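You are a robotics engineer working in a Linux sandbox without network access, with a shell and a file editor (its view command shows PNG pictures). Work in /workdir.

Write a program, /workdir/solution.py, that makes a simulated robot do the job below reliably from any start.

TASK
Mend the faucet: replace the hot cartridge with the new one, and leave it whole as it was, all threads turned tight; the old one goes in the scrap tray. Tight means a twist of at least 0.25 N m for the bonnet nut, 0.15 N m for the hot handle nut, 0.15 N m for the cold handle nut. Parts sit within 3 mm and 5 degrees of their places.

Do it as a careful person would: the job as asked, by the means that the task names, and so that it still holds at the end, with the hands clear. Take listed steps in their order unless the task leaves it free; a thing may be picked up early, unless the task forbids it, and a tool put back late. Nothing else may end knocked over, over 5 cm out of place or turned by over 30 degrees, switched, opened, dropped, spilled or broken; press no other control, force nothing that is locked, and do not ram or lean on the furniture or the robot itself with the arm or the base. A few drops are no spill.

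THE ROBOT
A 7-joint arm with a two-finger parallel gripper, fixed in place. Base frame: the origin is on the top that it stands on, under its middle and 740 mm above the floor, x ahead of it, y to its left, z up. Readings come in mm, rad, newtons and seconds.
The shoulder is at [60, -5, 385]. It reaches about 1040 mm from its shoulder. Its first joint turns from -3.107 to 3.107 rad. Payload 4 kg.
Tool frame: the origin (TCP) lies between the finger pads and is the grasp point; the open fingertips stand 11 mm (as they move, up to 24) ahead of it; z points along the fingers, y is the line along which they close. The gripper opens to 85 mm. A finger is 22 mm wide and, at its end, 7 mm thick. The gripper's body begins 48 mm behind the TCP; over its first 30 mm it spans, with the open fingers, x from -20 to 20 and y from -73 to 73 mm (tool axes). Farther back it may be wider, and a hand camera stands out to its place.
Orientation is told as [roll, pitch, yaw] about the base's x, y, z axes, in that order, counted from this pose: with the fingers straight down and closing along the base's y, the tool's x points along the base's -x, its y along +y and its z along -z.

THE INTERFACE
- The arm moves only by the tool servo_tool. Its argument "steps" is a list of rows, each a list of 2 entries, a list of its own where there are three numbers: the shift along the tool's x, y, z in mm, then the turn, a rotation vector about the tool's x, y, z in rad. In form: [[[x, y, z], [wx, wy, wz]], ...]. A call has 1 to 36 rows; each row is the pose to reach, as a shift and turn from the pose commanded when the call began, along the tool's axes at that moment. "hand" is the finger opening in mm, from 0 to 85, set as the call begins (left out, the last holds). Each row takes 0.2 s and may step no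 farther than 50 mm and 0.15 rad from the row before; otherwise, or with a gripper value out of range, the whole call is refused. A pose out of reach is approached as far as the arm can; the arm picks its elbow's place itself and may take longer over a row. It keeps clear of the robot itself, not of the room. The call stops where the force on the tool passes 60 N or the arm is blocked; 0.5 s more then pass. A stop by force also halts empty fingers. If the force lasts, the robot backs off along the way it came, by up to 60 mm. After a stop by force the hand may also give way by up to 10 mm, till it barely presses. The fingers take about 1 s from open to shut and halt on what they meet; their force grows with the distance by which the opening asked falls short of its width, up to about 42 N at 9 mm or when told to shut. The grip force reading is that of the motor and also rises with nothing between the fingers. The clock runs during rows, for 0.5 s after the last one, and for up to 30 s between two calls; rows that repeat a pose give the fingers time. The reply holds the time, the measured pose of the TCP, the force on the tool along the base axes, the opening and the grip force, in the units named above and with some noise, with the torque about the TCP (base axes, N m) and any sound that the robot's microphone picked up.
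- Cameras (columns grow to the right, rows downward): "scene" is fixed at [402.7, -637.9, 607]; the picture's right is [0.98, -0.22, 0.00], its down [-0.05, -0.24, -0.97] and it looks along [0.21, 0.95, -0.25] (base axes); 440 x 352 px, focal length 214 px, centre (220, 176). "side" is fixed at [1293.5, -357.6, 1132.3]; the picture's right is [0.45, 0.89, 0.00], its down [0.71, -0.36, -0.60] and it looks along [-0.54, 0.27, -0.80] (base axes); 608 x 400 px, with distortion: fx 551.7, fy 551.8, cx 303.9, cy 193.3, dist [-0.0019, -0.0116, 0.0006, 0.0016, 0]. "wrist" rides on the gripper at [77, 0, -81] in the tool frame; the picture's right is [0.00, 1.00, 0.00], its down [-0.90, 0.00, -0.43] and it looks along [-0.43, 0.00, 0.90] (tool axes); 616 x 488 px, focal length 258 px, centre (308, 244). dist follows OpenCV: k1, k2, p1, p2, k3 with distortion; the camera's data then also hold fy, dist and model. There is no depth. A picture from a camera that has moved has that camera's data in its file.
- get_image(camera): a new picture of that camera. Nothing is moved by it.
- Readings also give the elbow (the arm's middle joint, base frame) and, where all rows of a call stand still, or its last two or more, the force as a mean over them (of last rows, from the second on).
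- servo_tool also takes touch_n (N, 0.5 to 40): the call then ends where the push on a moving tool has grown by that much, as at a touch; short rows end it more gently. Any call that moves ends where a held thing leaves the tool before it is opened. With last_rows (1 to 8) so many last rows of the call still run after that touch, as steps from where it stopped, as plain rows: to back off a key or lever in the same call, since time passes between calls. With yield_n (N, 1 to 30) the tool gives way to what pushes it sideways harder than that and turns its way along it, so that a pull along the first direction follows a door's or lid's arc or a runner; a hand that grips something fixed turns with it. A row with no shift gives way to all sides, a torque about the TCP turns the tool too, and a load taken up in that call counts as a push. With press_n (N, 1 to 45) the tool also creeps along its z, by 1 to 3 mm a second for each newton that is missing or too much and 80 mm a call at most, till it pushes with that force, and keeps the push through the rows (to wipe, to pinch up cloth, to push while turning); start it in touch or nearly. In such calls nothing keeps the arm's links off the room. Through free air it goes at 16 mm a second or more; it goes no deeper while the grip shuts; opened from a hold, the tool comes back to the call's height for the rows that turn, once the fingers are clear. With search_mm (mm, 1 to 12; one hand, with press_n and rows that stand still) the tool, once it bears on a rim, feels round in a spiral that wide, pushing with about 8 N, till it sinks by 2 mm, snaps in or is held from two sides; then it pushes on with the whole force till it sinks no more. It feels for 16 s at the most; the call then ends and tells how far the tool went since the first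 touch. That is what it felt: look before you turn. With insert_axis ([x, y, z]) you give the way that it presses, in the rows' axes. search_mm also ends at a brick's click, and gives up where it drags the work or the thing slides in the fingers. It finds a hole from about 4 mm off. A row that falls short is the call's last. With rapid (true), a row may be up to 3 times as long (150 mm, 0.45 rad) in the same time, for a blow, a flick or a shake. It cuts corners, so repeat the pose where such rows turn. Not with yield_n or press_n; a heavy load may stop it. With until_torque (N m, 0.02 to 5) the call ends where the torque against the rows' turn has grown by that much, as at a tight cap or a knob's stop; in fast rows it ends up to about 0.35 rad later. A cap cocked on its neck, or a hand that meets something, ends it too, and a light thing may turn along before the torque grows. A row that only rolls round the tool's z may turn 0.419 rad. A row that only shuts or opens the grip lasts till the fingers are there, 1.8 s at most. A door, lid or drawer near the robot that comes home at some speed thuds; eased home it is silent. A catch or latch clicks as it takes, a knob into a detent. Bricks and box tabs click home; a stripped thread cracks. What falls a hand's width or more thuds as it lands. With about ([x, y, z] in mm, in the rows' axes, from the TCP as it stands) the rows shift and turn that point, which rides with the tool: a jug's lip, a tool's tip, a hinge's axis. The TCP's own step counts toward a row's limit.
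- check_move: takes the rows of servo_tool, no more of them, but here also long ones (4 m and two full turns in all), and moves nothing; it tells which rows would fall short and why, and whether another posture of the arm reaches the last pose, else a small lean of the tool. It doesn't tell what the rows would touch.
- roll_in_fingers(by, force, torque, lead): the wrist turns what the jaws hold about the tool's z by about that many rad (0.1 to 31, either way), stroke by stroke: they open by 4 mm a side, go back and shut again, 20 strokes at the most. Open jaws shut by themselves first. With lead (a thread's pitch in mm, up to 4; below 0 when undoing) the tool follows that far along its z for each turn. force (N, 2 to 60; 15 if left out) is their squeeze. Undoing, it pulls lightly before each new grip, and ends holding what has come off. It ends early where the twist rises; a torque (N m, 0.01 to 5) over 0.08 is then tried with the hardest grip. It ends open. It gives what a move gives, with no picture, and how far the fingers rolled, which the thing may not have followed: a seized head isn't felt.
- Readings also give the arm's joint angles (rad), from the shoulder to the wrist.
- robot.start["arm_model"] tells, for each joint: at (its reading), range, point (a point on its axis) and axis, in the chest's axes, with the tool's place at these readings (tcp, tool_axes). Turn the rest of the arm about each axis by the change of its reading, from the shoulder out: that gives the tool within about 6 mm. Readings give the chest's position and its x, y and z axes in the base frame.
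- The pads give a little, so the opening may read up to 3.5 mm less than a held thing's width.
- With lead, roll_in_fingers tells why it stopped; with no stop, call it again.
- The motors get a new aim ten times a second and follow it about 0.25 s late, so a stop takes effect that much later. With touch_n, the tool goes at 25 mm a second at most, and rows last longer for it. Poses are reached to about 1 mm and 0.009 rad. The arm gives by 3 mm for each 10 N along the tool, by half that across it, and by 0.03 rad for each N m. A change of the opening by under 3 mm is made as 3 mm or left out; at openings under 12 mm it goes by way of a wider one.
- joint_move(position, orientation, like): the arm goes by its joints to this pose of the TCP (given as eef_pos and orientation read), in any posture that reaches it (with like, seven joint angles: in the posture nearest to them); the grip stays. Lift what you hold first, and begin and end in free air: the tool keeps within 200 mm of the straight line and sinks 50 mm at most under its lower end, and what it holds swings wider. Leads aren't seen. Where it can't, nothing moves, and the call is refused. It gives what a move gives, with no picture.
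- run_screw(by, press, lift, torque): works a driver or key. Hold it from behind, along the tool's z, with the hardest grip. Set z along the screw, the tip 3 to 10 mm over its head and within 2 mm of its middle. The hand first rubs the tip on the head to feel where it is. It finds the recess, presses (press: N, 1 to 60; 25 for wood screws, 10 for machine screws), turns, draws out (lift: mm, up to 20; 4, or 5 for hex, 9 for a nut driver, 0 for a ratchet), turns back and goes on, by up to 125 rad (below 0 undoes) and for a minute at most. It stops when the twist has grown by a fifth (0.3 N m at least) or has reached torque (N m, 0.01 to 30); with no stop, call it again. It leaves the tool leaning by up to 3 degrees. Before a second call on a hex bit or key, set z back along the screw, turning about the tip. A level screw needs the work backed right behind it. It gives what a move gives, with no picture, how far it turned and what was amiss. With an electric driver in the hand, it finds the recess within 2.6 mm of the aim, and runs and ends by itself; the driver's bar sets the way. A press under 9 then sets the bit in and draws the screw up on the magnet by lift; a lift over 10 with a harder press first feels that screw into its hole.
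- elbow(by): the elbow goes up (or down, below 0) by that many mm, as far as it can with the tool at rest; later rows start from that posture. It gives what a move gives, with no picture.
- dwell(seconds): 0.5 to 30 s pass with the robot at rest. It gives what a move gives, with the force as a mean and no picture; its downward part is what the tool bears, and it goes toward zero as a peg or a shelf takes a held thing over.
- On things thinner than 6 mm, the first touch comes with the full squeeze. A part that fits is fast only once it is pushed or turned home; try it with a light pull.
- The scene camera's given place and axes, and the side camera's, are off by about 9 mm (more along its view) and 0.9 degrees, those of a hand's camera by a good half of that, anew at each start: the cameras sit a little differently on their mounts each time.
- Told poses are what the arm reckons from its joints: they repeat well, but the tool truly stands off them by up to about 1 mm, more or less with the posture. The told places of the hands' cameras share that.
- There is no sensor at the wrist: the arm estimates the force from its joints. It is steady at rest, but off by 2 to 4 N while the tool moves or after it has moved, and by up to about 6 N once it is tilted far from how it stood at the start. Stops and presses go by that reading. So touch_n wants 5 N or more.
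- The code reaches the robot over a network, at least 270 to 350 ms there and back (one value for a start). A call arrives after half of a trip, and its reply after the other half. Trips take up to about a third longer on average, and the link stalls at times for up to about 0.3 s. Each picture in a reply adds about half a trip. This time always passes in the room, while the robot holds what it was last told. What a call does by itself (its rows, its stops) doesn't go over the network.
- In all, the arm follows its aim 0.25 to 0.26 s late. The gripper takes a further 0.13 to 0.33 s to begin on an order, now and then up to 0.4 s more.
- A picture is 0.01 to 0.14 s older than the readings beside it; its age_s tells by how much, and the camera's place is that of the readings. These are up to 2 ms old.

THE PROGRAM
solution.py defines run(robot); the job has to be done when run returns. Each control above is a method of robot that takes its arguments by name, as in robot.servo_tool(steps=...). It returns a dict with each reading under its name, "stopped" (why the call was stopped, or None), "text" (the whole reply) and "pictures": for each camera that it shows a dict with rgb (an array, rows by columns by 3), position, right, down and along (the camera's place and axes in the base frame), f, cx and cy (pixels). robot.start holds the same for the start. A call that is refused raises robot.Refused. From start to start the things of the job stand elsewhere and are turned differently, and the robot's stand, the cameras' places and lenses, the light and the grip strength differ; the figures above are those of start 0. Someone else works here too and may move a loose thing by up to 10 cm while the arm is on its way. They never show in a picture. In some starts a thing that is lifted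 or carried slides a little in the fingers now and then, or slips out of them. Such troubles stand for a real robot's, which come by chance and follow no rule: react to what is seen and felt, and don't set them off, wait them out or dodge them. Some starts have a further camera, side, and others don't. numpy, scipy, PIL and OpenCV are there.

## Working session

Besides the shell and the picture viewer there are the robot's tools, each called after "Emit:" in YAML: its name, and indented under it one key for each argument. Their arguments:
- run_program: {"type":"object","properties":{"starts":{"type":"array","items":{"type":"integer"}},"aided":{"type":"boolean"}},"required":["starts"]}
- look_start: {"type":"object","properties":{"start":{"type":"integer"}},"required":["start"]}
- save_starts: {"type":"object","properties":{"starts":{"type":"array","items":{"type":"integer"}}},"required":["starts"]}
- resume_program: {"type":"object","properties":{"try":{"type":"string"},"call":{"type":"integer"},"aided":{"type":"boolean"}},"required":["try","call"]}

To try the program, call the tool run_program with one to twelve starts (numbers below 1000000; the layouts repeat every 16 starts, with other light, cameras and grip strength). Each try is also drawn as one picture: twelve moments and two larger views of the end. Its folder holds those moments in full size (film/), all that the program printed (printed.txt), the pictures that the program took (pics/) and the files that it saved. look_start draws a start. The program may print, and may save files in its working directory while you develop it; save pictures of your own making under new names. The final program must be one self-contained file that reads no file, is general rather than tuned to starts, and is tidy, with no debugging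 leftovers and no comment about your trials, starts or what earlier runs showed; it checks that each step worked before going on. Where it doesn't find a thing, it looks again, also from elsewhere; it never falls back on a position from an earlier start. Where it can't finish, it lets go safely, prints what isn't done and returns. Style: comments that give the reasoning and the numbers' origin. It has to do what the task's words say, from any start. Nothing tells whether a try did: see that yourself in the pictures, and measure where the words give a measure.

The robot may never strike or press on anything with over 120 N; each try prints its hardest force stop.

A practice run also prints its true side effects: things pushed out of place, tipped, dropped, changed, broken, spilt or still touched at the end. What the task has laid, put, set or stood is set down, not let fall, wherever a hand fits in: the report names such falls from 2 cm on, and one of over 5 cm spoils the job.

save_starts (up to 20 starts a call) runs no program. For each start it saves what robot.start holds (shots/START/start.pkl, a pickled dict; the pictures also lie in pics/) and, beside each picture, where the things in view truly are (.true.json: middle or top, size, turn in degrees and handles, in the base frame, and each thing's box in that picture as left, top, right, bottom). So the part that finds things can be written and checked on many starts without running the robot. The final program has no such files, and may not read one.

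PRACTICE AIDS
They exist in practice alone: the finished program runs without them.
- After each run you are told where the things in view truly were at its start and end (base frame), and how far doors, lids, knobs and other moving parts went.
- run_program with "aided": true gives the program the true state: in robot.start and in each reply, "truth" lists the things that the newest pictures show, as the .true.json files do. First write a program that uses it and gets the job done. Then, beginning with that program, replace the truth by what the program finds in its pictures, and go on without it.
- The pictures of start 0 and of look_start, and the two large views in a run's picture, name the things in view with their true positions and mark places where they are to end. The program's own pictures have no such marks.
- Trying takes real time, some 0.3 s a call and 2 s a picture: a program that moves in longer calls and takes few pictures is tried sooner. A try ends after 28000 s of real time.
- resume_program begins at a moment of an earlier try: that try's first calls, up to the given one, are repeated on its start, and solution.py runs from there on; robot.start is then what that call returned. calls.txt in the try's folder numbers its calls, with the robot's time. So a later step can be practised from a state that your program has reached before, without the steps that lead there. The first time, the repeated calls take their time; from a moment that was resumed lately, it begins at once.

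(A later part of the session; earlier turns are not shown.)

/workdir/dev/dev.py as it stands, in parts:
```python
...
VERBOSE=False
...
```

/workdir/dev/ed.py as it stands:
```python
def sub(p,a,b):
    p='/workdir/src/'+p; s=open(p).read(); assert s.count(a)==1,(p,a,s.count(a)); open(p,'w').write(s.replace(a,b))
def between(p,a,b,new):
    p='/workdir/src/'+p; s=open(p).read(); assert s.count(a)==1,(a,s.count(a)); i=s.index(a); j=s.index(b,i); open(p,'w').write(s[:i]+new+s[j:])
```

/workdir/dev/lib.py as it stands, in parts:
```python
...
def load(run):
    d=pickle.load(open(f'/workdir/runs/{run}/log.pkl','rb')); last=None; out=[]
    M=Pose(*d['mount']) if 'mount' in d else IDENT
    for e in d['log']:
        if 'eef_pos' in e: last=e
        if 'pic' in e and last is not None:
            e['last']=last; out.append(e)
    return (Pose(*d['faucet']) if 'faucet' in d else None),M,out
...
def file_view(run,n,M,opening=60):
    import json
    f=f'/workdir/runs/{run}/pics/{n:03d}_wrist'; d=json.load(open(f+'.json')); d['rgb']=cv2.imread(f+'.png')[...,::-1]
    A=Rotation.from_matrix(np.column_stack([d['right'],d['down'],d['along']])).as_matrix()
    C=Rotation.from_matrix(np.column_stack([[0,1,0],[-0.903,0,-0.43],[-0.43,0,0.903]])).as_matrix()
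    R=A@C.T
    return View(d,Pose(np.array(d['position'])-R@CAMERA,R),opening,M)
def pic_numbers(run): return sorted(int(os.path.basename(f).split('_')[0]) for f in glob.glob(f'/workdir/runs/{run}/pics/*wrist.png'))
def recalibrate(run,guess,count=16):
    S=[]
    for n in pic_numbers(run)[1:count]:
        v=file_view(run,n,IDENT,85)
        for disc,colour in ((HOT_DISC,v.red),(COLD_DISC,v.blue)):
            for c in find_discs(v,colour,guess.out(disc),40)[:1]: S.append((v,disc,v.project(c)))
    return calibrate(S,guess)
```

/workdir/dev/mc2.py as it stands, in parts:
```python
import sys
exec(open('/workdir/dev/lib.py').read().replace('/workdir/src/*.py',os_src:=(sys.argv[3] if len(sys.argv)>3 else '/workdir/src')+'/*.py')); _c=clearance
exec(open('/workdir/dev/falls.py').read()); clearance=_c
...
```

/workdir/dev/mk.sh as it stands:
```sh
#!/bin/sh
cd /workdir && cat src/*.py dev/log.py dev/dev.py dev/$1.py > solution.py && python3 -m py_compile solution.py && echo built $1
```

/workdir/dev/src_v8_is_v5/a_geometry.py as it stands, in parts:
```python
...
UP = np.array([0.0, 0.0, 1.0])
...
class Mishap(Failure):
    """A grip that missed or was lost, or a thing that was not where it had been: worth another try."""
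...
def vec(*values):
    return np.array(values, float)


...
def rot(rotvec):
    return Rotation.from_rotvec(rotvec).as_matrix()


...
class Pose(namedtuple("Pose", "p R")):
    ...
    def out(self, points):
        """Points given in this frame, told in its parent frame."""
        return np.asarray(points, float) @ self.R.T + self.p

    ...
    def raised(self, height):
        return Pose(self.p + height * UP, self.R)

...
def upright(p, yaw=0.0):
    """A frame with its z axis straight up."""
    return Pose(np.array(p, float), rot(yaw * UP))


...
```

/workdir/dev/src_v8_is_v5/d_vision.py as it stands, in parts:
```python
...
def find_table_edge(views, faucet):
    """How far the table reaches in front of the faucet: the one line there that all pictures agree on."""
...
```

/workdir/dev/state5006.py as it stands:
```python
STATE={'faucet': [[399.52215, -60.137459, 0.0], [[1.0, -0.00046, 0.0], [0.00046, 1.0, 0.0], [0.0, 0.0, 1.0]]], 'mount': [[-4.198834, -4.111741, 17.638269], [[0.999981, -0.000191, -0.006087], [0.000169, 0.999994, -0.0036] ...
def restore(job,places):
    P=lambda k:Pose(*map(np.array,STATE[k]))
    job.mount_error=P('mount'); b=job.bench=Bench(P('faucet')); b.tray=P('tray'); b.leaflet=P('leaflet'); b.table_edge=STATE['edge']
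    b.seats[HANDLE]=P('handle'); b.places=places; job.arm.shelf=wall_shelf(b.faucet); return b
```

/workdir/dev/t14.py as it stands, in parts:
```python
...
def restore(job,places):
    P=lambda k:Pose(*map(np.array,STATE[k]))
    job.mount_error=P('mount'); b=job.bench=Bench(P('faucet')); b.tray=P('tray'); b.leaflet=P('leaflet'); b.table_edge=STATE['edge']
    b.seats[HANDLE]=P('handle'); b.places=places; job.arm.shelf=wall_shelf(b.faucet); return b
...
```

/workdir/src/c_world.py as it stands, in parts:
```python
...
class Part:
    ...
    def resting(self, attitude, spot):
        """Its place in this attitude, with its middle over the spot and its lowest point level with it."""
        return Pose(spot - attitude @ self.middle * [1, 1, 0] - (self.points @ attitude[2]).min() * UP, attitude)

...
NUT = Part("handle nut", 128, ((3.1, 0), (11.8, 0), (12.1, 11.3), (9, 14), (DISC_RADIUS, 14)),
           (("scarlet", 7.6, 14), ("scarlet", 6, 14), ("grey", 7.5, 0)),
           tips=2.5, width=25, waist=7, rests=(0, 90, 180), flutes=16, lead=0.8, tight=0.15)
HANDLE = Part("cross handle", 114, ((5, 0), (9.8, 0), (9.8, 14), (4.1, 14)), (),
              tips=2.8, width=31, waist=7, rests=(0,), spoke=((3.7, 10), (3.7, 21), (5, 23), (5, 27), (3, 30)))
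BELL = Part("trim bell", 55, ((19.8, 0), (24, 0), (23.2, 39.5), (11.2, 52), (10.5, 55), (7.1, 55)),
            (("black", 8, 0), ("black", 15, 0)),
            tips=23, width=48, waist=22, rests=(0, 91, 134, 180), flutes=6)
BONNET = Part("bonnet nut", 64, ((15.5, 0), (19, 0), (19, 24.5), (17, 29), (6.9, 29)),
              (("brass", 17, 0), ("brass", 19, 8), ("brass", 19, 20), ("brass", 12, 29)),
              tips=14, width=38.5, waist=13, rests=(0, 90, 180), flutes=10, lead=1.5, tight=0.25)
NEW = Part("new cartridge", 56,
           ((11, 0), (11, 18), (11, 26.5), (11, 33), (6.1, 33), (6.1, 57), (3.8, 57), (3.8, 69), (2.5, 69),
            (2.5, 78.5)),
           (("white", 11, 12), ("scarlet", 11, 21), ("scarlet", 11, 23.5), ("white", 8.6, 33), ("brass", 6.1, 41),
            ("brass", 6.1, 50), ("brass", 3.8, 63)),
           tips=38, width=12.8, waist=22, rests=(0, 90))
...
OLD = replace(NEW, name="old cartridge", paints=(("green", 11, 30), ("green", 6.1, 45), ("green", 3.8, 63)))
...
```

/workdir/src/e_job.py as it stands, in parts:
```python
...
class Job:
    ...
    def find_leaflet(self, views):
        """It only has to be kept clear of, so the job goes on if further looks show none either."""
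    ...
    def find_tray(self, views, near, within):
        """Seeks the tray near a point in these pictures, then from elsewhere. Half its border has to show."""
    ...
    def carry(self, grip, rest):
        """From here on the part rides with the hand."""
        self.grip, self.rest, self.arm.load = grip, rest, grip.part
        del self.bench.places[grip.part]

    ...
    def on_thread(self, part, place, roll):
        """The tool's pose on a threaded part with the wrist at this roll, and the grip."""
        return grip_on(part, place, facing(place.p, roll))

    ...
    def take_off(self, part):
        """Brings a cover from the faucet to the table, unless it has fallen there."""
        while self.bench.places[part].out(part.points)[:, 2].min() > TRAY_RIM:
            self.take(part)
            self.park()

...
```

Emit:
resume_program:
  try: "059_start6022"
  call: 391
  aided: true

```text
start 6022: the program ran to its end; ended at 1192 s after 91 calls; force stops 0; side effects: none; picture: runs/061_start6022/film.png
truly, at the start (base frame, mm): new cartridge middle [507.0, 126.0, 40.0], turned 33.0 degrees; trim bell middle [349.0, 40.0, 83.0], turned 0.0 degrees; cross handle middle [349.0, 40.0, 121.0], turned 0.0 degrees; trim bell middle [551.0, 40.0, 83.0], turned 0.0 degrees; cross handle middle [551.0, 40.0, 121.0], turned 0.0 degrees; hot handle nut middle [349.0, 40.0, 135.0], turned 0.0 degrees; cold handle nut middle [551.0, 40.0, 135.0], turned 0.0 degrees; scrap tray inside top [713.0, 147.0, 4.0], turned 179.0 degrees
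truly, at the end (base frame, mm): new cartridge middle [350.0, 40.0, 95.0], turned -27.0 degrees; trim bell middle [349.0, 40.0, 83.0], turned 10.0 degrees; cross handle middle [415.0, 200.0, 7.0], turned 0.0 degrees; trim bell middle [551.0, 40.0, 83.0], turned 0.0 degrees; cross handle middle [551.0, 40.0, 121.0], turned 0.0 degrees; hot handle nut middle [279.0, 158.0, 7.0], turned -18.0 degrees; cold handle nut middle [551.0, 40.0, 135.0], turned 0.0 degrees; hot cartridge middle [717.0, 148.0, 44.0], turned 0.0 degrees; scrap tray inside top [713.0, 147.0, 4.0], turned 179.0 degrees; leaflet middle [428.0, 390.0, 133.0], turned 20.0 degrees
  12 examine trim bell off [-1.0, -5.0, -1.0] t 90 vs 91 0.30 162
  18 examine trim bell off [-1.0, -6.0, -1.0] t 90 vs 91 0.32 191
  26 park trim bell 91 -> 90
  38 examine trim bell off [-0.0, 0.0, -1.0] t 90 vs 91 0.45 440
  44 examine trim bell off [-0.0, -0.0, -1.0] t 90 vs 91 0.43 418
  55 park trim bell 91 -> 0
  72 examine trim bell off [0.0, 0.0, 0.0] t 0 vs 0 0.51 575
  75 track trim bell off [0.0, -0.0, 0.0] t 0 vs 0 0.50 shown 1.00
  83 in hand trim bell off [0.0, -0.0, 0.0] t 0 vs 0 moved -0.2 0.43
The faucet is mended.
calls 91 cpu 31
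```

```bash
cd /workdir && cat > dev/mkstate.py <<'EOF'
# mkstate.py run x y yawdeg -> dev/state_<run>.py
exec(open('/workdir/dev/lib.py').read())
run=sys.argv[1]; L=lambda P:[np.round(P[0],6).tolist(),np.round(P[1],6).tolist()]
if os.path.exists(f'/workdir/runs/{run}/log.pkl'):
    d=pickle.load(open(f'/workdir/runs/{run}/log.pkl','rb')); S={k:L(d[k]) for k in ('faucet','mount','tray','leaflet','handle')}; S['edge']=float(d['edge'])
else:
    x,y,a=map(float,sys.argv[2:5]); M,F,miss=recalibrate(run,upright([x,y,0],np.radians(a)))
    views=[file_view(run,n,M,85) for n in pic_numbers(run)[2:5]]
    S=dict(faucet=L(F),mount=L(M),tray=L(find_tray(views,F.out([150,50,0]),450)[0]),leaflet=L(find_leaflet(views,F)[0]),edge=float(find_table_edge(views,F)),handle=L(F.raised(114)))
open(f'/workdir/dev/state_{run}.py','w').write('STATE='+repr(S)+'\n'+open('/workdir/dev/state5006.py').read().split('\n',1)[1])
EOF
python3 dev/mkstate.py 059_start6017 449 -110 0; cat dev/state_059_start6017.py - > dev/t14.py <<'EOF'
class Resumed(Dev):
    def __init__(self,robot):
        super().__init__(robot)
        b=restore(self,{HANDLE:upright([303,-129,0]),NUT:upright([318,-39,0]),NEW:upright([786,-204,0]),BELL:BELL.resting(rot(1.5*UP)@rot([0,1.58,0]),vec(611,2,0))})
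        b.places[OLD]=b.seats[OLD]; b.places[BONNET]=b.seats[BONNET]; self.once=True
    def first(self,part):
        if self.once:
            self.once=False; self.carry(self.on_thread(BONNET,self.bench.seats[BONNET],0)[1],np.eye(3)); raise Mishap('slip')
        self.take_off(part)
    def steps(self): return [('x',self.first,BONNET)]+super().steps()[5:6]
Job=Resumed; VERBOSE=True
EOF
sh dev/mk.sh t14
```

```text
built t14
```

Emit:
resume_program:
  try: "059_start6017"
  call: 200
  aided: true

```text
start 6017: the program ran to its end; ended at 670 s after 123 calls; force stops 0; side effects: none; picture: runs/062_start6017/film.png
truly, at the start (base frame, mm): new cartridge middle [786.0, -204.0, 40.0], turned -87.0 degrees; trim bell middle [449.0, -110.0, 83.0], turned 0.0 degrees; cross handle middle [449.0, -110.0, 121.0], turned 0.0 degrees; trim bell middle [651.0, -110.0, 83.0], turned 0.0 degrees; cross handle middle [651.0, -110.0, 121.0], turned 0.0 degrees; hot handle nut middle [449.0, -110.0, 135.0], turned 0.0 degrees; cold handle nut middle [651.0, -110.0, 135.0], turned 0.0 degrees; scrap tray inside top [828.0, 33.0, 4.0], turned 7.0 degrees
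truly, at the end (base frame, mm): new cartridge middle [786.0, -204.0, 40.0], turned -87.0 degrees; trim bell middle [611.0, 2.0, 24.0], turned 87.0 degrees; cross handle middle [303.0, -129.0, 7.0], turned 0.0 degrees; trim bell middle [651.0, -110.0, 83.0], turned 0.0 degrees; cross handle middle [651.0, -110.0, 121.0], turned 0.0 degrees; bonnet nut middle [484.0, 66.0, 15.0], turned -116.0 degrees; hot handle nut middle [318.0, -39.0, 7.0], turned -24.0 degrees; cold handle nut middle [651.0, -110.0, 135.0], turned 0.0 degrees; hot cartridge middle [792.0, 28.0, 44.0], turned 0.0 degrees; scrap tray inside top [828.0, 33.0, 4.0], turned 7.0 degrees; scrap tray middle [828.0, 33.0, 14.0], turned 7.0 degrees; leaflet middle [468.0, 242.0, 133.0], turned 18.0 degrees
While x: slip.
  26 examine bonnet nut off [0.0, 1.0, 1.0] t 0 vs 0 0.56 496
  89 track bonnet nut off [-1.0, 1.0, 1.0] t 0 vs 0 0.53 shown 1.00
  121 track old cartridge off [0.0, 1.0, 1.0] t 0 vs 2 0.47 shown 1.00
The faucet is mended.
calls 123 cpu 11
```

```bash
cd /workdir; sh dev/mk.sh t15
```

```text
built t15
```

Emit:
run_program:
  starts: [200,201,202,203,204,205,206,207]
  aided: true

```text
start 200: the program ran to its end; ended at 1416 s after 601 calls; force stops 0; side effects: faucet hot cartridge was dropped, not set down; faucet hot bell was dropped, not set down; faucet worn cartridge was dropped, not set down; picture: runs/063_start200/film.png
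truly, at the start (base frame, mm): new cartridge middle [761.0, 60.0, 40.0], turned 26.0 degrees; trim bell middle [399.0, -10.0, 83.0], turned 0.0 degrees; cross handle middle [399.0, -10.0, 121.0], turned 0.0 degrees; trim bell middle [601.0, -10.0, 83.0], turned 0.0 degrees; cross handle middle [601.0, -10.0, 121.0], turned 0.0 degrees; hot handle nut middle [399.0, -10.0, 135.0], turned 0.0 degrees; cold handle nut middle [601.0, -10.0, 135.0], turned 0.0 degrees; scrap tray inside top [755.0, 182.0, 4.0], turned 6.0 degrees; leaflet middle [402.0, 318.0, 133.0], turned 14.0 degrees
truly, at the end (base frame, mm): new cartridge middle [399.0, -10.0, 95.0], turned -12.0 degrees; trim bell middle [399.0, -10.0, 83.0], turned 7.0 degrees; cross handle middle [399.0, -10.0, 121.0], turned 0.0 degrees; trim bell middle [601.0, -10.0, 83.0], turned 0.0 degrees; cross handle middle [601.0, -10.0, 121.0], turned 0.0 degrees; hot handle nut middle [399.0, -10.0, 135.0], turned -11.0 degrees; cold handle nut middle [601.0, -10.0, 135.0], turned -5.0 degrees; hot cartridge middle [758.0, 179.0, 15.0], turned -89.0 degrees; scrap tray inside top [755.0, 182.0, 4.0], turned 6.0 degrees; scrap tray middle [755.0, 182.0, 14.0], turned 6.0 degrees
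   97 search cross handle from [50, 164, 27] at ([66, 135, 7], 0) calls 12 
   128 search trim bell from [-19, 103, 180] at ([-22, 130, 28], 0) calls 12 
   207 search old cartridge from [16, 4, 194] at ([97, -119, 11], 90) calls 12 
While scrapping the old cartridge: this grip does not reach into the tray.
  260 park old cartridge 90 -> 90
  326 examine new cartridge off [1.0, -1.0, 7.0] t 60 vs 70 0.39 334
   314 search new cartridge from [353, 69, 201] at ([358, 122, 22], 70) calls 12 
  332 examine new cartridge off [1.0, -1.0, 18.0] t 60 vs 90 0.26 152
  338 park new cartridge 90 -> 90
  359 park new cartridge 90 -> 0
  384 on new cartridge -2.7
   402 search bonnet nut from None at ([153, 123, 14], 0) calls 12 
  402 TRACK LOST bonnet nut [-26.43, 0.11, 0.96]
   484 drop trim bell z 94 closed to 8.1
   488 search trim bell from [0, 0, 94] at ([0, 0, 82], 0) calls 12 
  547 in hand handle nut off [-1.0, -0.0, 0.0] t 0 vs 0 moved -1.2 0.38
The faucet is mended.
calls 601 cpu 129

start 201: the program ran to its end; ended at 9137 s after 4660 calls; force stops 0; side effects: none; picture: runs/063_start201/film.png
truly, at the start (base frame, mm): new cartridge middle [398.0, 254.0, 40.0], turned 173.0 degrees; trim bell middle [395.0, 169.0, 83.0], turned 45.0 degrees; cross handle middle [395.0, 169.0, 121.0], turned 45.0 degrees; trim bell middle [538.0, 312.0, 83.0], turned 45.0 degrees; cross handle middle [538.0, 312.0, 121.0], turned 45.0 degrees; hot handle nut middle [395.0, 169.0, 135.0], turned 45.0 degrees; cold handle nut middle [538.0, 312.0, 135.0], turned 45.0 degrees; scrap tray inside top [714.0, 430.0, 4.0], turned 74.0 degrees; leaflet middle [277.0, 392.0, 133.0], turned 45.0 degrees
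truly, at the end (base frame, mm): new cartridge middle [396.0, 169.0, 96.0], turned 16.0 degrees; trim bell middle [328.0, 32.0, 28.0], turned 45.0 degrees; cross handle middle [274.0, 170.0, 7.0], turned 78.0 degrees; trim bell middle [538.0, 312.0, 83.0], turned 45.0 degrees; cross handle middle [538.0, 312.0, 121.0], turned 45.0 degrees; bonnet nut middle [338.0, 217.0, 20.0], turned -90.0 degrees; hot handle nut middle [342.0, 93.0, 7.0], turned -55.0 degrees; cold handle nut middle [538.0, 312.0, 135.0], turned 45.0 degrees; hot cartridge middle [704.0, 437.0, 44.0], turned 45.0 degrees; scrap tray inside top [714.0, 430.0, 4.0], turned 74.0 degrees; leaflet middle [277.0, 392.0, 133.0], turned 45.0 degrees
3317 make room bonnet nut [-7.0, 75.0, 19.0]
  3350 make room bonnet nut [-7.0, 75.0, 19.0]
  3383 make room bonnet nut [-7.0, 75.0, 19.0]
  3416 make room bonnet nut [-7.0, 75.0, 19.0]
  3449 make room bonnet nut [-7.0, 75.0, 19.0]
  3481 make room bonnet nut [-7.0, 75.0, 19.0]
  3514 make room bonnet nut [-7.0, 75.0, 19.0]
  3548 make room bonnet nut [-7.0, 75.0, 19.0]
  3581 make room bonnet nut [-7.0, 75.0, 19.0]
While fitting the bonnet nut: it was never where it had been seen.
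   3603 search cross handle from None at ([-86, 87, 7], 0) calls 23 
  3639 make room bonnet nut [-7.0, 75.0, 19.0]
  3672 make room bonnet nut [-7.0, 75.0, 19.0]
  3705 make room bonnet nut [-7.0, 75.0, 19.0]
  3737 make room bonnet nut [-7.0, 75.0, 19.0]
  3769 make room bonnet nut [-7.0, 75.0, 19.0]
  3801 make room bonnet nut [-7.0, 75.0, 19.0]
  3833 make room bonnet nut [-7.0, 75.0, 19.0]
  3865 make room bonnet nut [-7.0, 75.0, 19.0]
  3897 make room bonnet nut [-7.0, 75.0, 19.0]
  3929 make room bonnet nut [-7.0, 75.0, 19.0]
While fitting the bonnet nut: it was never where it had been seen.
   3950 search cross handle from None at ([-85, 87, 7], 0) calls 23 
  3986 make room bonnet nut [-7.0, 75.0, 19.0]
  4018 make room bonnet nut [-7.0, 75.0, 19.0]
  4050 make room bonnet nut [-7.0, 75.0, 19.0]
  4082 make room bonnet nut [-7.0, 75.0, 19.0]
  4122 make room bonnet nut [-7.0, 74.0, 19.0]
  4155 make room bonnet nut [-7.0, 74.0, 19.0]
  4188 make room bonnet nut [-7.0, 74.0, 19.0]
  4221 make room bonnet nut [-7.0, 75.0, 19.0]
  4254 make room bonnet nut [-7.0, 74.0, 19.0]
  4286 make room bonnet nut [-7.0, 74.0, 19.0]
While fitting the bonnet nut: it was never where it had been seen.
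   4307 search cross handle from None at ([-86, 86, 7], 0) calls 23 
  4343 make room bonnet nut [-7.0, 75.0, 19.0]
  4376 make room bonnet nut [-7.0, 75.0, 19.0]
  4409 make room bonnet nut [-7.0, 75.0, 19.0]
  4442 make room bonnet nut [-7.0, 75.0, 19.0]
  4474 make room bonnet nut [-7.0, 75.0, 19.0]
  4507 make room bonnet nut [-7.0, 75.0, 19.0]
  4540 make room bonnet nut [-7.0, 75.0, 19.0]
  4573 make room bonnet nut [-7.0, 75.0, 19.0]
  4606 make room bonnet nut [-7.0, 75.0, 19.0]
  4640 make room bonnet nut [-7.0, 75.0, 19.0]
While fitting the bonnet nut: it was never where it had been seen.
Stopped: twelve attempts went wrong. Not done: fitting the bonnet nut, fitting the trim bell, fitting the cross handle, fitting the handle nut, checking the cold handle nut.
calls 4660 cpu 1121

start 202: the program ran to its end; ended at 1268 s after 537 calls; force stops 0; side effects: none; picture: runs/063_start202/film.png
truly, at the start (base frame, mm): new cartridge middle [583.0, -102.0, 40.0], turned -109.0 degrees; trim bell middle [299.0, -10.0, 83.0], turned 0.0 degrees; cross handle middle [299.0, -10.0, 121.0], turned 0.0 degrees; trim bell middle [501.0, -10.0, 83.0], turned 0.0 degrees; cross handle middle [501.0, -10.0, 121.0], turned 0.0 degrees; hot handle nut middle [299.0, -10.0, 135.0], turned 0.0 degrees; cold handle nut middle [501.0, -10.0, 135.0], turned 0.0 degrees; scrap tray inside top [684.0, 165.0, 4.0], turned 36.0 degrees; leaflet middle [323.0, 346.0, 133.0], turned -2.0 degrees
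truly, at the end (base frame, mm): new cartridge middle [299.0, -10.0, 95.0], turned -110.0 degrees; trim bell middle [299.0, -10.0, 83.0], turned 0.0 degrees; cross handle middle [355.0, 246.0, 19.0], turned 144.0 degrees; trim bell middle [501.0, -10.0, 83.0], turned 0.0 degrees; cross handle middle [501.0, -10.0, 121.0], turned 0.0 degrees; hot handle nut middle [288.0, 168.0, 7.0], turned 13.0 degrees; cold handle nut middle [501.0, -10.0, 135.0], turned 0.0 degrees; hot cartridge middle [687.0, 165.0, 15.0], turned -131.0 degrees; scrap tray inside top [684.0, 165.0, 4.0], turned 36.0 degrees
   157 drop bonnet nut z 119 closed to 4.5
   161 search bonnet nut from [-1, 0, 119] at ([0, 0, 83], 0) calls 12 
   250 search old cartridge from [18, 3, 214] at ([-102, -87, 11], 90) calls 12 
  268 make room old cartridge [-102.0, -87.0, 11.0]
  277 rake old cartridge 90 want 100 gain -4 of 10
  283 EXAMINE NO old cartridge off [-106.0, 91.0, -0.0] t 90 vs 90 0.08 -107
   283 search old cartridge from None at ([-100, -77, 11], 90) calls 12 
  295 make room old cartridge [-100.0, -77.0, 11.0]
  307 rake old cartridge 90 want 100 gain -30 of 32
  313 EXAMINE NO old cartridge off [-144.0, 79.0, -0.0] t 90 vs 90 0.06 -126
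  325 examine old cartridge off [-1.0, 2.0, -0.0] t 90 vs 90 0.41 318
   313 search old cartridge from None at ([-130, -72, 11], 90) calls 12 
  325 make room old cartridge [-130.0, -72.0, 11.0]
  335 rake old cartridge 90 want 100 gain 96 of 96
   397 search bonnet nut from None at ([148, 86, 14], 0) calls 12 
  397 TRACK LOST bonnet nut [-47.49, 0.07, 0.98]
  510 EXAMINE NO cross handle off [3.0, -1.0, 12.0] t 48 vs 0 0.16 5
   492 search cross handle from [80, 177, 163] at None calls 43 [ 56. 257.  19.]
Stopped: search budget. Not done: fitting the cross handle, fitting the handle nut, checking the cold handle nut.
calls 537 cpu 115

start 203: the program ran to its end; ended at 1358 s after 567 calls; force stops 0; side effects: none; picture: runs/063_start203/film.png
truly, at the start (base frame, mm): new cartridge middle [430.0, 303.0, 40.0], turned 104.0 degrees; trim bell middle [324.0, 311.0, 83.0], turned 45.0 degrees; cross handle middle [324.0, 311.0, 121.0], turned 45.0 degrees; trim bell middle [467.0, 453.0, 83.0], turned 45.0 degrees; cross handle middle [467.0, 453.0, 121.0], turned 45.0 degrees; hot handle nut middle [324.0, 311.0, 135.0], turned 45.0 degrees; cold handle nut middle [467.0, 453.0, 135.0], turned 45.0 degrees; scrap tray inside top [621.0, 590.0, 4.0], turned -118.0 degrees; leaflet middle [31.0, 428.0, 133.0], turned 31.0 degrees
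truly, at the end (base frame, mm): new cartridge middle [325.0, 311.0, 95.0], turned 19.0 degrees; trim bell middle [324.0, 311.0, 83.0], turned 86.0 degrees; cross handle middle [325.0, 310.0, 121.0], turned 45.0 degrees; trim bell middle [467.0, 453.0, 83.0], turned 45.0 degrees; cross handle middle [467.0, 453.0, 121.0], turned 45.0 degrees; hot handle nut middle [324.0, 311.0, 135.0], turned 44.0 degrees; cold handle nut middle [467.0, 453.0, 135.0], turned 43.0 degrees; hot cartridge middle [604.0, 556.0, 44.0], turned 45.0 degrees; scrap tray inside top [621.0, 590.0, 4.0], turned -118.0 degrees; scrap tray middle [621.0, 590.0, 14.0], turned -118.0 degrees
   93 search cross handle from [-85, 117, 145] at ([-106, 89, 7], 0) calls 12 
   124 search trim bell from [2, 14, 180] at ([0, 1, 82], 1) calls 12 
  231 track new cartridge off [0.0, -3.0, 1.0] t 0 vs 0 0.54 shown 1.00
   252 search new cartridge from [81, -69, 199] at ([36, -142, 11], 90) calls 12 
  277 park new cartridge 90 -> 90
  299 park new cartridge 90 -> 0
   405 drop trim bell z 59 closed to 48.0
   451 search cross handle from [-106, 89, 63] at ([-105, 90, 7], 0) calls 12 
   492 search handle nut from [-146, -18, 96] at ([-133, -23, 7], 0) calls 12 
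The faucet is mended.
calls 567 cpu 96

start 204: the program ran to its end; ended at 766 s after 300 calls; force stops 0; side effects: none; picture: runs/063_start204/film.png
truly, at the start (base frame, mm): new cartridge middle [807.0, 15.0, 40.0], turned -129.0 degrees; trim bell middle [449.0, 40.0, 83.0], turned 0.0 degrees; cross handle middle [449.0, 40.0, 121.0], turned 0.0 degrees; trim bell middle [651.0, 40.0, 83.0], turned 0.0 degrees; cross handle middle [651.0, 40.0, 121.0], turned 0.0 degrees; hot handle nut middle [449.0, 40.0, 135.0], turned 0.0 degrees; cold handle nut middle [651.0, 40.0, 135.0], turned 0.0 degrees; scrap tray inside top [872.0, 134.0, 4.0], turned -25.0 degrees; leaflet middle [472.0, 316.0, 133.0], turned 5.0 degrees
truly, at the end (base frame, mm): new cartridge middle [807.0, 15.0, 40.0], turned -129.0 degrees; trim bell middle [319.0, 149.0, 23.0], turned -108.0 degrees; cross handle middle [319.0, 36.0, 7.0], turned -15.0 degrees; trim bell middle [651.0, 40.0, 83.0], turned 0.0 degrees; cross handle middle [651.0, 40.0, 121.0], turned 0.0 degrees; bonnet nut middle [483.0, 157.0, 15.0], turned -2.0 degrees; hot handle nut middle [304.0, 114.0, 7.0], turned 1.0 degrees; cold handle nut middle [651.0, 40.0, 135.0], turned 0.0 degrees; hot cartridge middle [530.0, -19.0, 63.0], turned 179.0 degrees; scrap tray inside top [872.0, 134.0, 4.0], turned -25.0 degrees; leaflet middle [472.0, 317.0, 133.0], turned 5.0 degrees; scrap tray middle [872.0, 134.0, 14.0], turned -25.0 degrees
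   78 search handle nut from [-130, 72, 75] at ([-144, 81, 7], 0) calls 12 
   127 search trim bell from [35, 117, 58] at ([-130, 110, 24], 91) calls 12 
While scrapping the old cartridge: it slipped out of the fingers.
   203 search old cartridge from None at ([86, -37, 64], 90) calls 12 
  221 examine old cartridge off [-0.0, 2.0, -1.0] t 90 vs 90 0.44 173
  221 make room old cartridge [86.0, -37.0, 64.0]
  231 rake old cartridge 90 want 50 gain 23 of 24
  237 EXAMINE NO old cartridge off [-5.0, -13.0, 52.0] t 90 vs 90 0.21 17
  249 EXAMINE NO old cartridge off [-1.0, -28.0, -1.0] t 90 vs 90 0.20 76
  255 EXAMINE NO old cartridge off [81.0, -59.0, -21.0] t 90 vs 0 0.09 -24
  285 EXAMINE NO old cartridge off [-164.0, -59.0, -1.0] t 90 vs 90 0.12 -73
  298 EXAMINE NO old cartridge [673.0, 277.0, 11.0] t 90 0.36 47
   237 search old cartridge from None at None calls 61 None
Stopped: search budget. Not done: scrapping the old cartridge, fitting the new cartridge, fitting the bonnet nut, fitting the trim bell, fitting the cross handle, fitting the handle nut, checking the cold handle nut.
calls 300 cpu 110

start 205: the program ran to its end; ended at 1925 s after 789 calls; force stops 0; side effects: faucet hot bonnet was dropped, not set down; faucet hot cartridge was dropped, not set down; faucet worn cartridge was dropped, not set down; picture: runs/063_start205/film.png
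truly, at the start (base frame, mm): new cartridge middle [777.0, -176.0, 40.0], turned 97.0 degrees; trim bell middle [499.0, -60.0, 83.0], turned 0.0 degrees; cross handle middle [499.0, -60.0, 121.0], turned 0.0 degrees; trim bell middle [701.0, -60.0, 83.0], turned 0.0 degrees; cross handle middle [701.0, -60.0, 121.0], turned 0.0 degrees; hot handle nut middle [499.0, -60.0, 135.0], turned 0.0 degrees; cold handle nut middle [701.0, -60.0, 135.0], turned 0.0 degrees; scrap tray inside top [848.0, 27.0, 4.0], turned -69.0 degrees
truly, at the end (base frame, mm): new cartridge middle [499.0, -60.0, 95.0], turned 24.0 degrees; trim bell middle [499.0, -60.0, 83.0], turned -61.0 degrees; cross handle middle [500.0, -60.0, 121.0], turned 179.0 degrees; trim bell middle [701.0, -60.0, 83.0], turned 0.0 degrees; cross handle middle [701.0, -60.0, 121.0], turned 0.0 degrees; hot handle nut middle [499.0, -60.0, 135.0], turned 50.0 degrees; cold handle nut middle [701.0, -60.0, 135.0], turned -6.0 degrees; hot cartridge middle [870.0, 28.0, 15.0], turned -90.0 degrees; scrap tray inside top [867.0, 28.0, 4.0], turned -78.0 degrees; scrap tray middle [867.0, 28.0, 14.0], turned -78.0 degrees
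   76 search handle nut from [-54, 37, 180] at ([-37, 20, 60], 0) calls 12 
  92 track handle nut off [1.0, -0.0, -1.0] t 0 vs 0 0.00 shown 0.00
   122 search cross handle from [-145, -18, 75] at ([-90, 48, 7], 180) calls 12 
   155 search trim bell from [5, 117, 27] at ([7, 113, 28], 0) calls 12 
   215 search bonnet nut from [-145, -33, 40] at ([-157, -33, 14], 0) calls 12 
   246 search old cartridge from [121, 20, 211] at ([-58, 71, 11], 90) calls 12 
  264 make room old cartridge [-57.0, 71.0, 11.0]
While scrapping the old cartridge: it slipped out of the fingers.
   275 search trim bell from None at ([21, 147, 24], 91) calls 12 
  293 make room old cartridge [-57.0, 71.0, 11.0]
  313 make room old cartridge [-57.0, 71.0, 11.0]
  322 rake old cartridge 90 want 7 gain 11 of 11
  328 examine old cartridge off [2.0, 0.0, -0.0] t 90 vs 90 0.32 145
  328 make room old cartridge [-54.0, 81.0, 11.0]
  338 rake old cartridge 90 want 100 gain 89 of 91
   380 search new cartridge from [257, 64, 100] at ([265, 90, 11], 90) calls 12 
  398 make room new cartridge [265.0, 90.0, 11.0]
  407 rake new cartridge 90 want 100 gain 94 of 96
  413 examine new cartridge off [1.0, -0.0, 2.0] t 90 vs 94 0.49 440
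  420 park new cartridge 94 -> 90
  432 examine new cartridge off [1.0, -0.0, 2.0] t 90 vs 94 0.45 404
  441 park new cartridge 94 -> 0
   496 search bonnet nut from [-70, -21, 183] at ([-93, -25, 14], 0) calls 12 
  593 park trim bell 91 -> 0
  629 make room cross handle [-95.0, 45.0, 7.0]
  638 rake cross handle 180 want 100 gain 97 of 97
  652 park cross handle 180 -> 76
While fitting the cross handle: it slipped out of the fingers.
   657 search cross handle from None at ([-24, 83, 7], 0) calls 12 
  680 in hand cross handle off [0.0, -0.0, 1.0] t 4 vs 0 moved -0.8 0.50
While fitting the handle nut: the fingers closed to 0 mm, not to 25.
   696 search handle nut from None at ([-248, 64, 7], 0) calls 12 
The faucet is mended.
calls 789 cpu 215

start 206: the program ran to its end; ended at 383 s after 157 calls; force stops 0; side effects: none; picture: runs/063_start206/film.png
truly, at the start (base frame, mm): new cartridge middle [789.0, -155.0, 40.0], turned -132.0 degrees; trim bell middle [399.0, -60.0, 83.0], turned 0.0 degrees; cross handle middle [399.0, -60.0, 121.0], turned 0.0 degrees; trim bell middle [601.0, -60.0, 83.0], turned 0.0 degrees; cross handle middle [601.0, -60.0, 121.0], turned 0.0 degrees; hot handle nut middle [399.0, -60.0, 135.0], turned 0.0 degrees; cold handle nut middle [601.0, -60.0, 135.0], turned 0.0 degrees; scrap tray inside top [793.0, 104.0, 4.0], turned -22.0 degrees; leaflet middle [439.0, 260.0, 133.0], turned -19.0 degrees
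truly, at the end (base frame, mm): new cartridge middle [789.0, -155.0, 40.0], turned -132.0 degrees; trim bell middle [399.0, -60.0, 83.0], turned 0.0 degrees; cross handle middle [399.0, -61.0, 121.0], turned -2.0 degrees; trim bell middle [601.0, -60.0, 83.0], turned 0.0 degrees; cross handle middle [601.0, -60.0, 121.0], turned 0.0 degrees; hot handle nut middle [407.0, -26.0, 7.0], turned 142.0 degrees; cold handle nut middle [601.0, -60.0, 135.0], turned 0.0 degrees; hot cartridge middle [399.0, -60.0, 95.0], turned 0.0 degrees; scrap tray inside top [793.0, 104.0, 4.0], turned -22.0 degrees; scrap tray middle [793.0, 104.0, 14.0], turned -22.0 degrees; leaflet middle [439.0, 260.0, 133.0], turned -19.0 degrees
  96 EXAMINE NO handle nut off [5.0, 76.0, -53.0] t 180 vs 0 0.24 59
  109 EXAMINE NO handle nut off [-392.0, 180.0, -5.0] t 180 vs 90 0.07 -91
  123 EXAMINE NO handle nut off [211.0, -301.0, -0.0] t 180 vs 180 0.09 -55
  130 EXAMINE NO handle nut off [-204.0, 95.0, -5.0] t 180 vs 90 0.02 -106
  143 EXAMINE NO handle nut off [-566.0, -216.0, -5.0] t 180 vs 90 0.01 -0
  149 EXAMINE NO handle nut off [-422.0, -64.0, -9.0] t 180 vs 90 0.09 -4
   78 search handle nut from [-15, 48, 180] at None calls 77 [ 8. 34.  7.]
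Stopped: search budget. Not done: taking off the handle nut, taking off the cross handle, taking off the trim bell, taking off the bonnet nut, scrapping the old cartridge, fitting the new cartridge, fitting the bonnet nut, fitting the trim bell, fitting the cross handle, fitting the handle nut, checking the cold handle nut.
calls 157 cpu 39

start 207: the program ran to its end; ended at 1920 s after 728 calls; force stops 0; side effects: none; picture: runs/063_start207/film.png
truly, at the start (base frame, mm): new cartridge middle [828.0, -96.0, 40.0], turned -131.0 degrees; trim bell middle [399.0, -10.0, 83.0], turned 0.0 degrees; cross handle middle [399.0, -10.0, 121.0], turned 0.0 degrees; trim bell middle [601.0, -10.0, 83.0], turned 0.0 degrees; cross handle middle [601.0, -10.0, 121.0], turned 0.0 degrees; hot handle nut middle [399.0, -10.0, 135.0], turned 0.0 degrees; cold handle nut middle [601.0, -10.0, 135.0], turned 0.0 degrees; scrap tray inside top [760.0, 91.0, 4.0], turned 172.0 degrees; leaflet middle [416.0, 238.0, 133.0], turned 8.0 degrees
truly, at the end (base frame, mm): new cartridge middle [400.0, -10.0, 96.0], turned -103.0 degrees; trim bell middle [428.0, 92.0, 28.0], turned -90.0 degrees; cross handle middle [524.0, 107.0, 7.0], turned 91.0 degrees; trim bell middle [601.0, -10.0, 83.0], turned 0.0 degrees; cross handle middle [601.0, -10.0, 121.0], turned 0.0 degrees; bonnet nut middle [736.0, -29.0, 15.0], turned -105.0 degrees; hot handle nut middle [307.0, 76.0, 7.0], turned -42.0 degrees; cold handle nut middle [601.0, -10.0, 135.0], turned 0.0 degrees; hot cartridge middle [762.0, 93.0, 44.0], turned 0.0 degrees; scrap tray inside top [760.0, 91.0, 4.0], turned 172.0 degrees; scrap tray middle [760.0, 91.0, 14.0], turned 172.0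 degrees
1 0.37
While fitting the bonnet nut: it did not go on.
  336 in hand bonnet nut off [2.0, 1.0, 1.0] t 180 vs 0 moved 0.3 0.37
While fitting the bonnet nut: it did not go on.
  364 track bonnet nut off [2.0, 0.0, 1.0] t 180 vs 0 0.46 shown 1.00
  367 track bonnet nut off [2.0, 1.0, 1.0] t 180 vs 0 0.46 shown 1.00
  375 in hand bonnet nut off [1.0, 0.0, 0.0] t 179 vs 0 moved -0.6 0.36
While fitting the bonnet nut: it did not go on.
  405 track bonnet nut off [1.0, 0.0, 1.0] t 180 vs 0 0.47 shown 1.00
  408 track bonnet nut off [1.0, -0.0, 1.0] t 180 vs 0 0.49 shown 1.00
  416 in hand bonnet nut off [2.0, 1.0, 0.0] t 180 vs 0 moved -0.4 0.36
While fitting the bonnet nut: it did not go on.
  460 in hand bonnet nut off [2.0, 1.0, 1.0] t 180 vs 0 moved -0.3 0.36
While fitting the bonnet nut: it did not go on.
  490 track bonnet nut off [1.0, 0.0, 0.0] t 180 vs 0 0.46 shown 1.00
  493 track bonnet nut off [1.0, -0.0, 0.0] t 180 vs 0 0.48 shown 1.00
  501 in hand bonnet nut off [1.0, 1.0, 1.0] t 180 vs 0 moved -0.2 0.36
While fitting the bonnet nut: it did not go on.
  529 track bonnet nut off [2.0, -0.0, 1.0] t 180 vs 0 0.48 shown 1.00
  532 track bonnet nut off [2.0, -0.0, 1.0] t 180 vs 0 0.47 shown 1.00
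  540 in hand bonnet nut off [2.0, 2.0, 1.0] t 180 vs 0 moved 0.0 0.37
While fitting the bonnet nut: it did not go on.
  569 track bonnet nut off [1.0, -0.0, 1.0] t 180 vs 0 0.47 shown 1.00
  572 track bonnet nut off [1.0, 0.0, 1.0] t 180 vs 0 0.47 shown 1.00
  580 in hand bonnet nut off [1.0, 2.0, 1.0] t 180 vs 0 moved 0.3 0.36
While fitting the bonnet nut: it did not go on.
  610 track bonnet nut off [1.0, 0.0, 1.0] t 180 vs 0 0.47 shown 1.00
  613 track bonnet nut off [1.0, 0.0, 1.0] t 180 vs 0 0.46 shown 1.00
  621 in hand bonnet nut off [1.0, 0.0, 1.0] t 180 vs 0 moved -0.8 0.37
While fitting the bonnet nut: it did not go on.
  649 track bonnet nut off [1.0, -1.0, 0.0] t 180 vs 0 0.45 shown 1.00
  652 track bonnet nut off [1.0, -1.0, 0.0] t 180 vs 0 0.47 shown 1.00
  660 in hand bonnet nut off [2.0, 1.0, 1.0] t 180 vs 0 moved -0.5 0.37
While fitting the bonnet nut: it did not go on.
  699 in hand bonnet nut off [1.0, 1.0, 1.0] t 180 vs 0 moved -0.4 0.36
While fitting the bonnet nut: it did not go on.
Stopped: twelve attempts went wrong. Not done: fitting the bonnet nut, fitting the trim bell, fitting the cross handle, fitting the handle nut, checking the cold handle nut.
  726 track bonnet nut off [2.0, 0.0, 1.0] t 180 vs 0 0.46 shown 1.00
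calls 728 cpu 73
```

```bash
cd /workdir
head -22 runs/063_start207/printed.txt; head -24 runs/063_start201/printed.txt; cat dev/rounds.py; cat dev/py
```

```text
   77 search handle nut from [-85, 87, 93] at ([-91, 86, 7], 0) calls 12 
   132 search trim bell from [20, 102, 23] at ([29, 102, 28], 0) calls 12 
  283 examine bonnet nut off [1.0, 0.0, 0.0] t 180 vs 0 0.54 467
   271 search bonnet nut from [335, -19, 98] at ([274, -45, 14], 0) calls 12 
  286 track bonnet nut off [1.0, 0.0, 0.0] t 180 vs 0 0.45 shown 1.00
  294 in hand bonnet nut off [2.0, 1.0, 0.0] t 180 vs 0 moved 0.1 0.37
While fitting the bonnet nut: it did not go on.
  336 in hand bonnet nut off [2.0, 1.0, 1.0] t 180 vs 0 moved 0.3 0.37
While fitting the bonnet nut: it did not go on.
  364 track bonnet nut off [2.0, 0.0, 1.0] t 180 vs 0 0.46 shown 1.00
  367 track bonnet nut off [2.0, 1.0, 1.0] t 180 vs 0 0.46 shown 1.00
  375 in hand bonnet nut off [1.0, 0.0, 0.0] t 179 vs 0 moved -0.6 0.36
While fitting the bonnet nut: it did not go on.
  405 track bonnet nut off [1.0, 0.0, 1.0] t 180 vs 0 0.47 shown 1.00
  408 track bonnet nut off [1.0, -0.0, 1.0] t 180 vs 0 0.49 shown 1.00
  416 in hand bonnet nut off [2.0, 1.0, 0.0] t 180 vs 0 moved -0.4 0.36
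While fitting the bonnet nut: it did not go on.
  460 in hand bonnet nut off [2.0, 1.0, 1.0] t 180 vs 0 moved -0.3 0.36
While fitting the bonnet nut: it did not go on.
  490 track bonnet nut off [1.0, 0.0, 0.0] t 180 vs 0 0.46 shown 1.00
  493 track bonnet nut off [1.0, -0.0, 0.0] t 180 vs 0 0.48 shown 1.00
  501 in hand bonnet nut off [1.0, 1.0, 1.0] t 180 vs 0 moved -0.2 0.36
   84 search handle nut from [-130, -19, 128] at ([-92, -15, 7], 180) calls 23 
   208 search bonnet nut from [34, 1, 200] at ([-7, 75, 19], 90) calls 28 
   276 search new cartridge from None at ([62, 58, 39], 0) calls 21 
  276 TRACK LOST new cartridge [19.34, 0.23, 0.64]
  300 track new cartridge off [1.0, -1.0, 1.0] t 0 vs 0 0.26 shown 0.65
   315 search new cartridge from [226, 87, 47] at ([177, 100, 11], 90) calls 22 
  356 park new cartridge 90 -> 90
  386 park new cartridge 90 -> 0
  469 make room bonnet nut [-7.0, 75.0, 19.0]
  501 make room bonnet nut [-7.0, 74.0, 19.0]
  534 make room bonnet nut [-7.0, 74.0, 19.0]
  566 make room bonnet nut [-7.0, 74.0, 19.0]
  599 make room bonnet nut [-7.0, 74.0, 19.0]
  632 make room bonnet nut [-7.0, 75.0, 19.0]
  665 make room bonnet nut [-7.0, 74.0, 19.0]
  698 make room bonnet nut [-7.0, 74.0, 19.0]
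  731 make room bonnet nut [-7.0, 74.0, 19.0]
  763 make room bonnet nut [-7.0, 74.0, 19.0]
While fitting the bonnet nut: it was never where it had been seen.
   784 search cross handle from None at ([-85, 87, 7], 0) calls 23 
  820 make room bonnet nut [-7.0, 75.0, 19.0]
  852 make room bonnet nut [-7.0, 74.0, 19.0]
  884 make room bonnet nut [-7.0, 74.0, 19.0]
  916 make room bonnet nut [-7.0, 74.0, 19.0]
exec(open('/workdir/dev/lib.py').read())
def rounds(runs,name=None,dist=175):
    for run in runs:
        try: F,M,E=load(run)
        except Exception: continue
        for i,e in enumerate(E):
            if 'round' in e and e['round'][2]==dist and (name is None or e['round'][0]==name):
                part=PARTS[e['round'][0]]; es=[x for x in E[max(i-2,0):i+1] if x['n']>e['n']-12]
                b=bench_of(run,e); b.places.pop(part,None)
                ts=[t for t in (truth_of(x,part,e['round'][1]) for x in es) if t]
                yield run,e['n'],part,b,[view_of(x,M) for x in es],np.array(e['round'][1]),(ts[-1] if ts else None)
def allruns(lo=21): return [os.path.basename(d) for d in sorted(glob.glob('/workdir/runs/*')) if int(os.path.basename(d)[:3])>=lo]
#!/bin/sh
# runs python code from stdin with lib loaded
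cd /workdir && rm -f /tmp/a.png && (echo "exec(open('/workdir/dev/lib.py').read())"; cat) > /tmp/_s.py && python3 /tmp/_s.py "$@"
```

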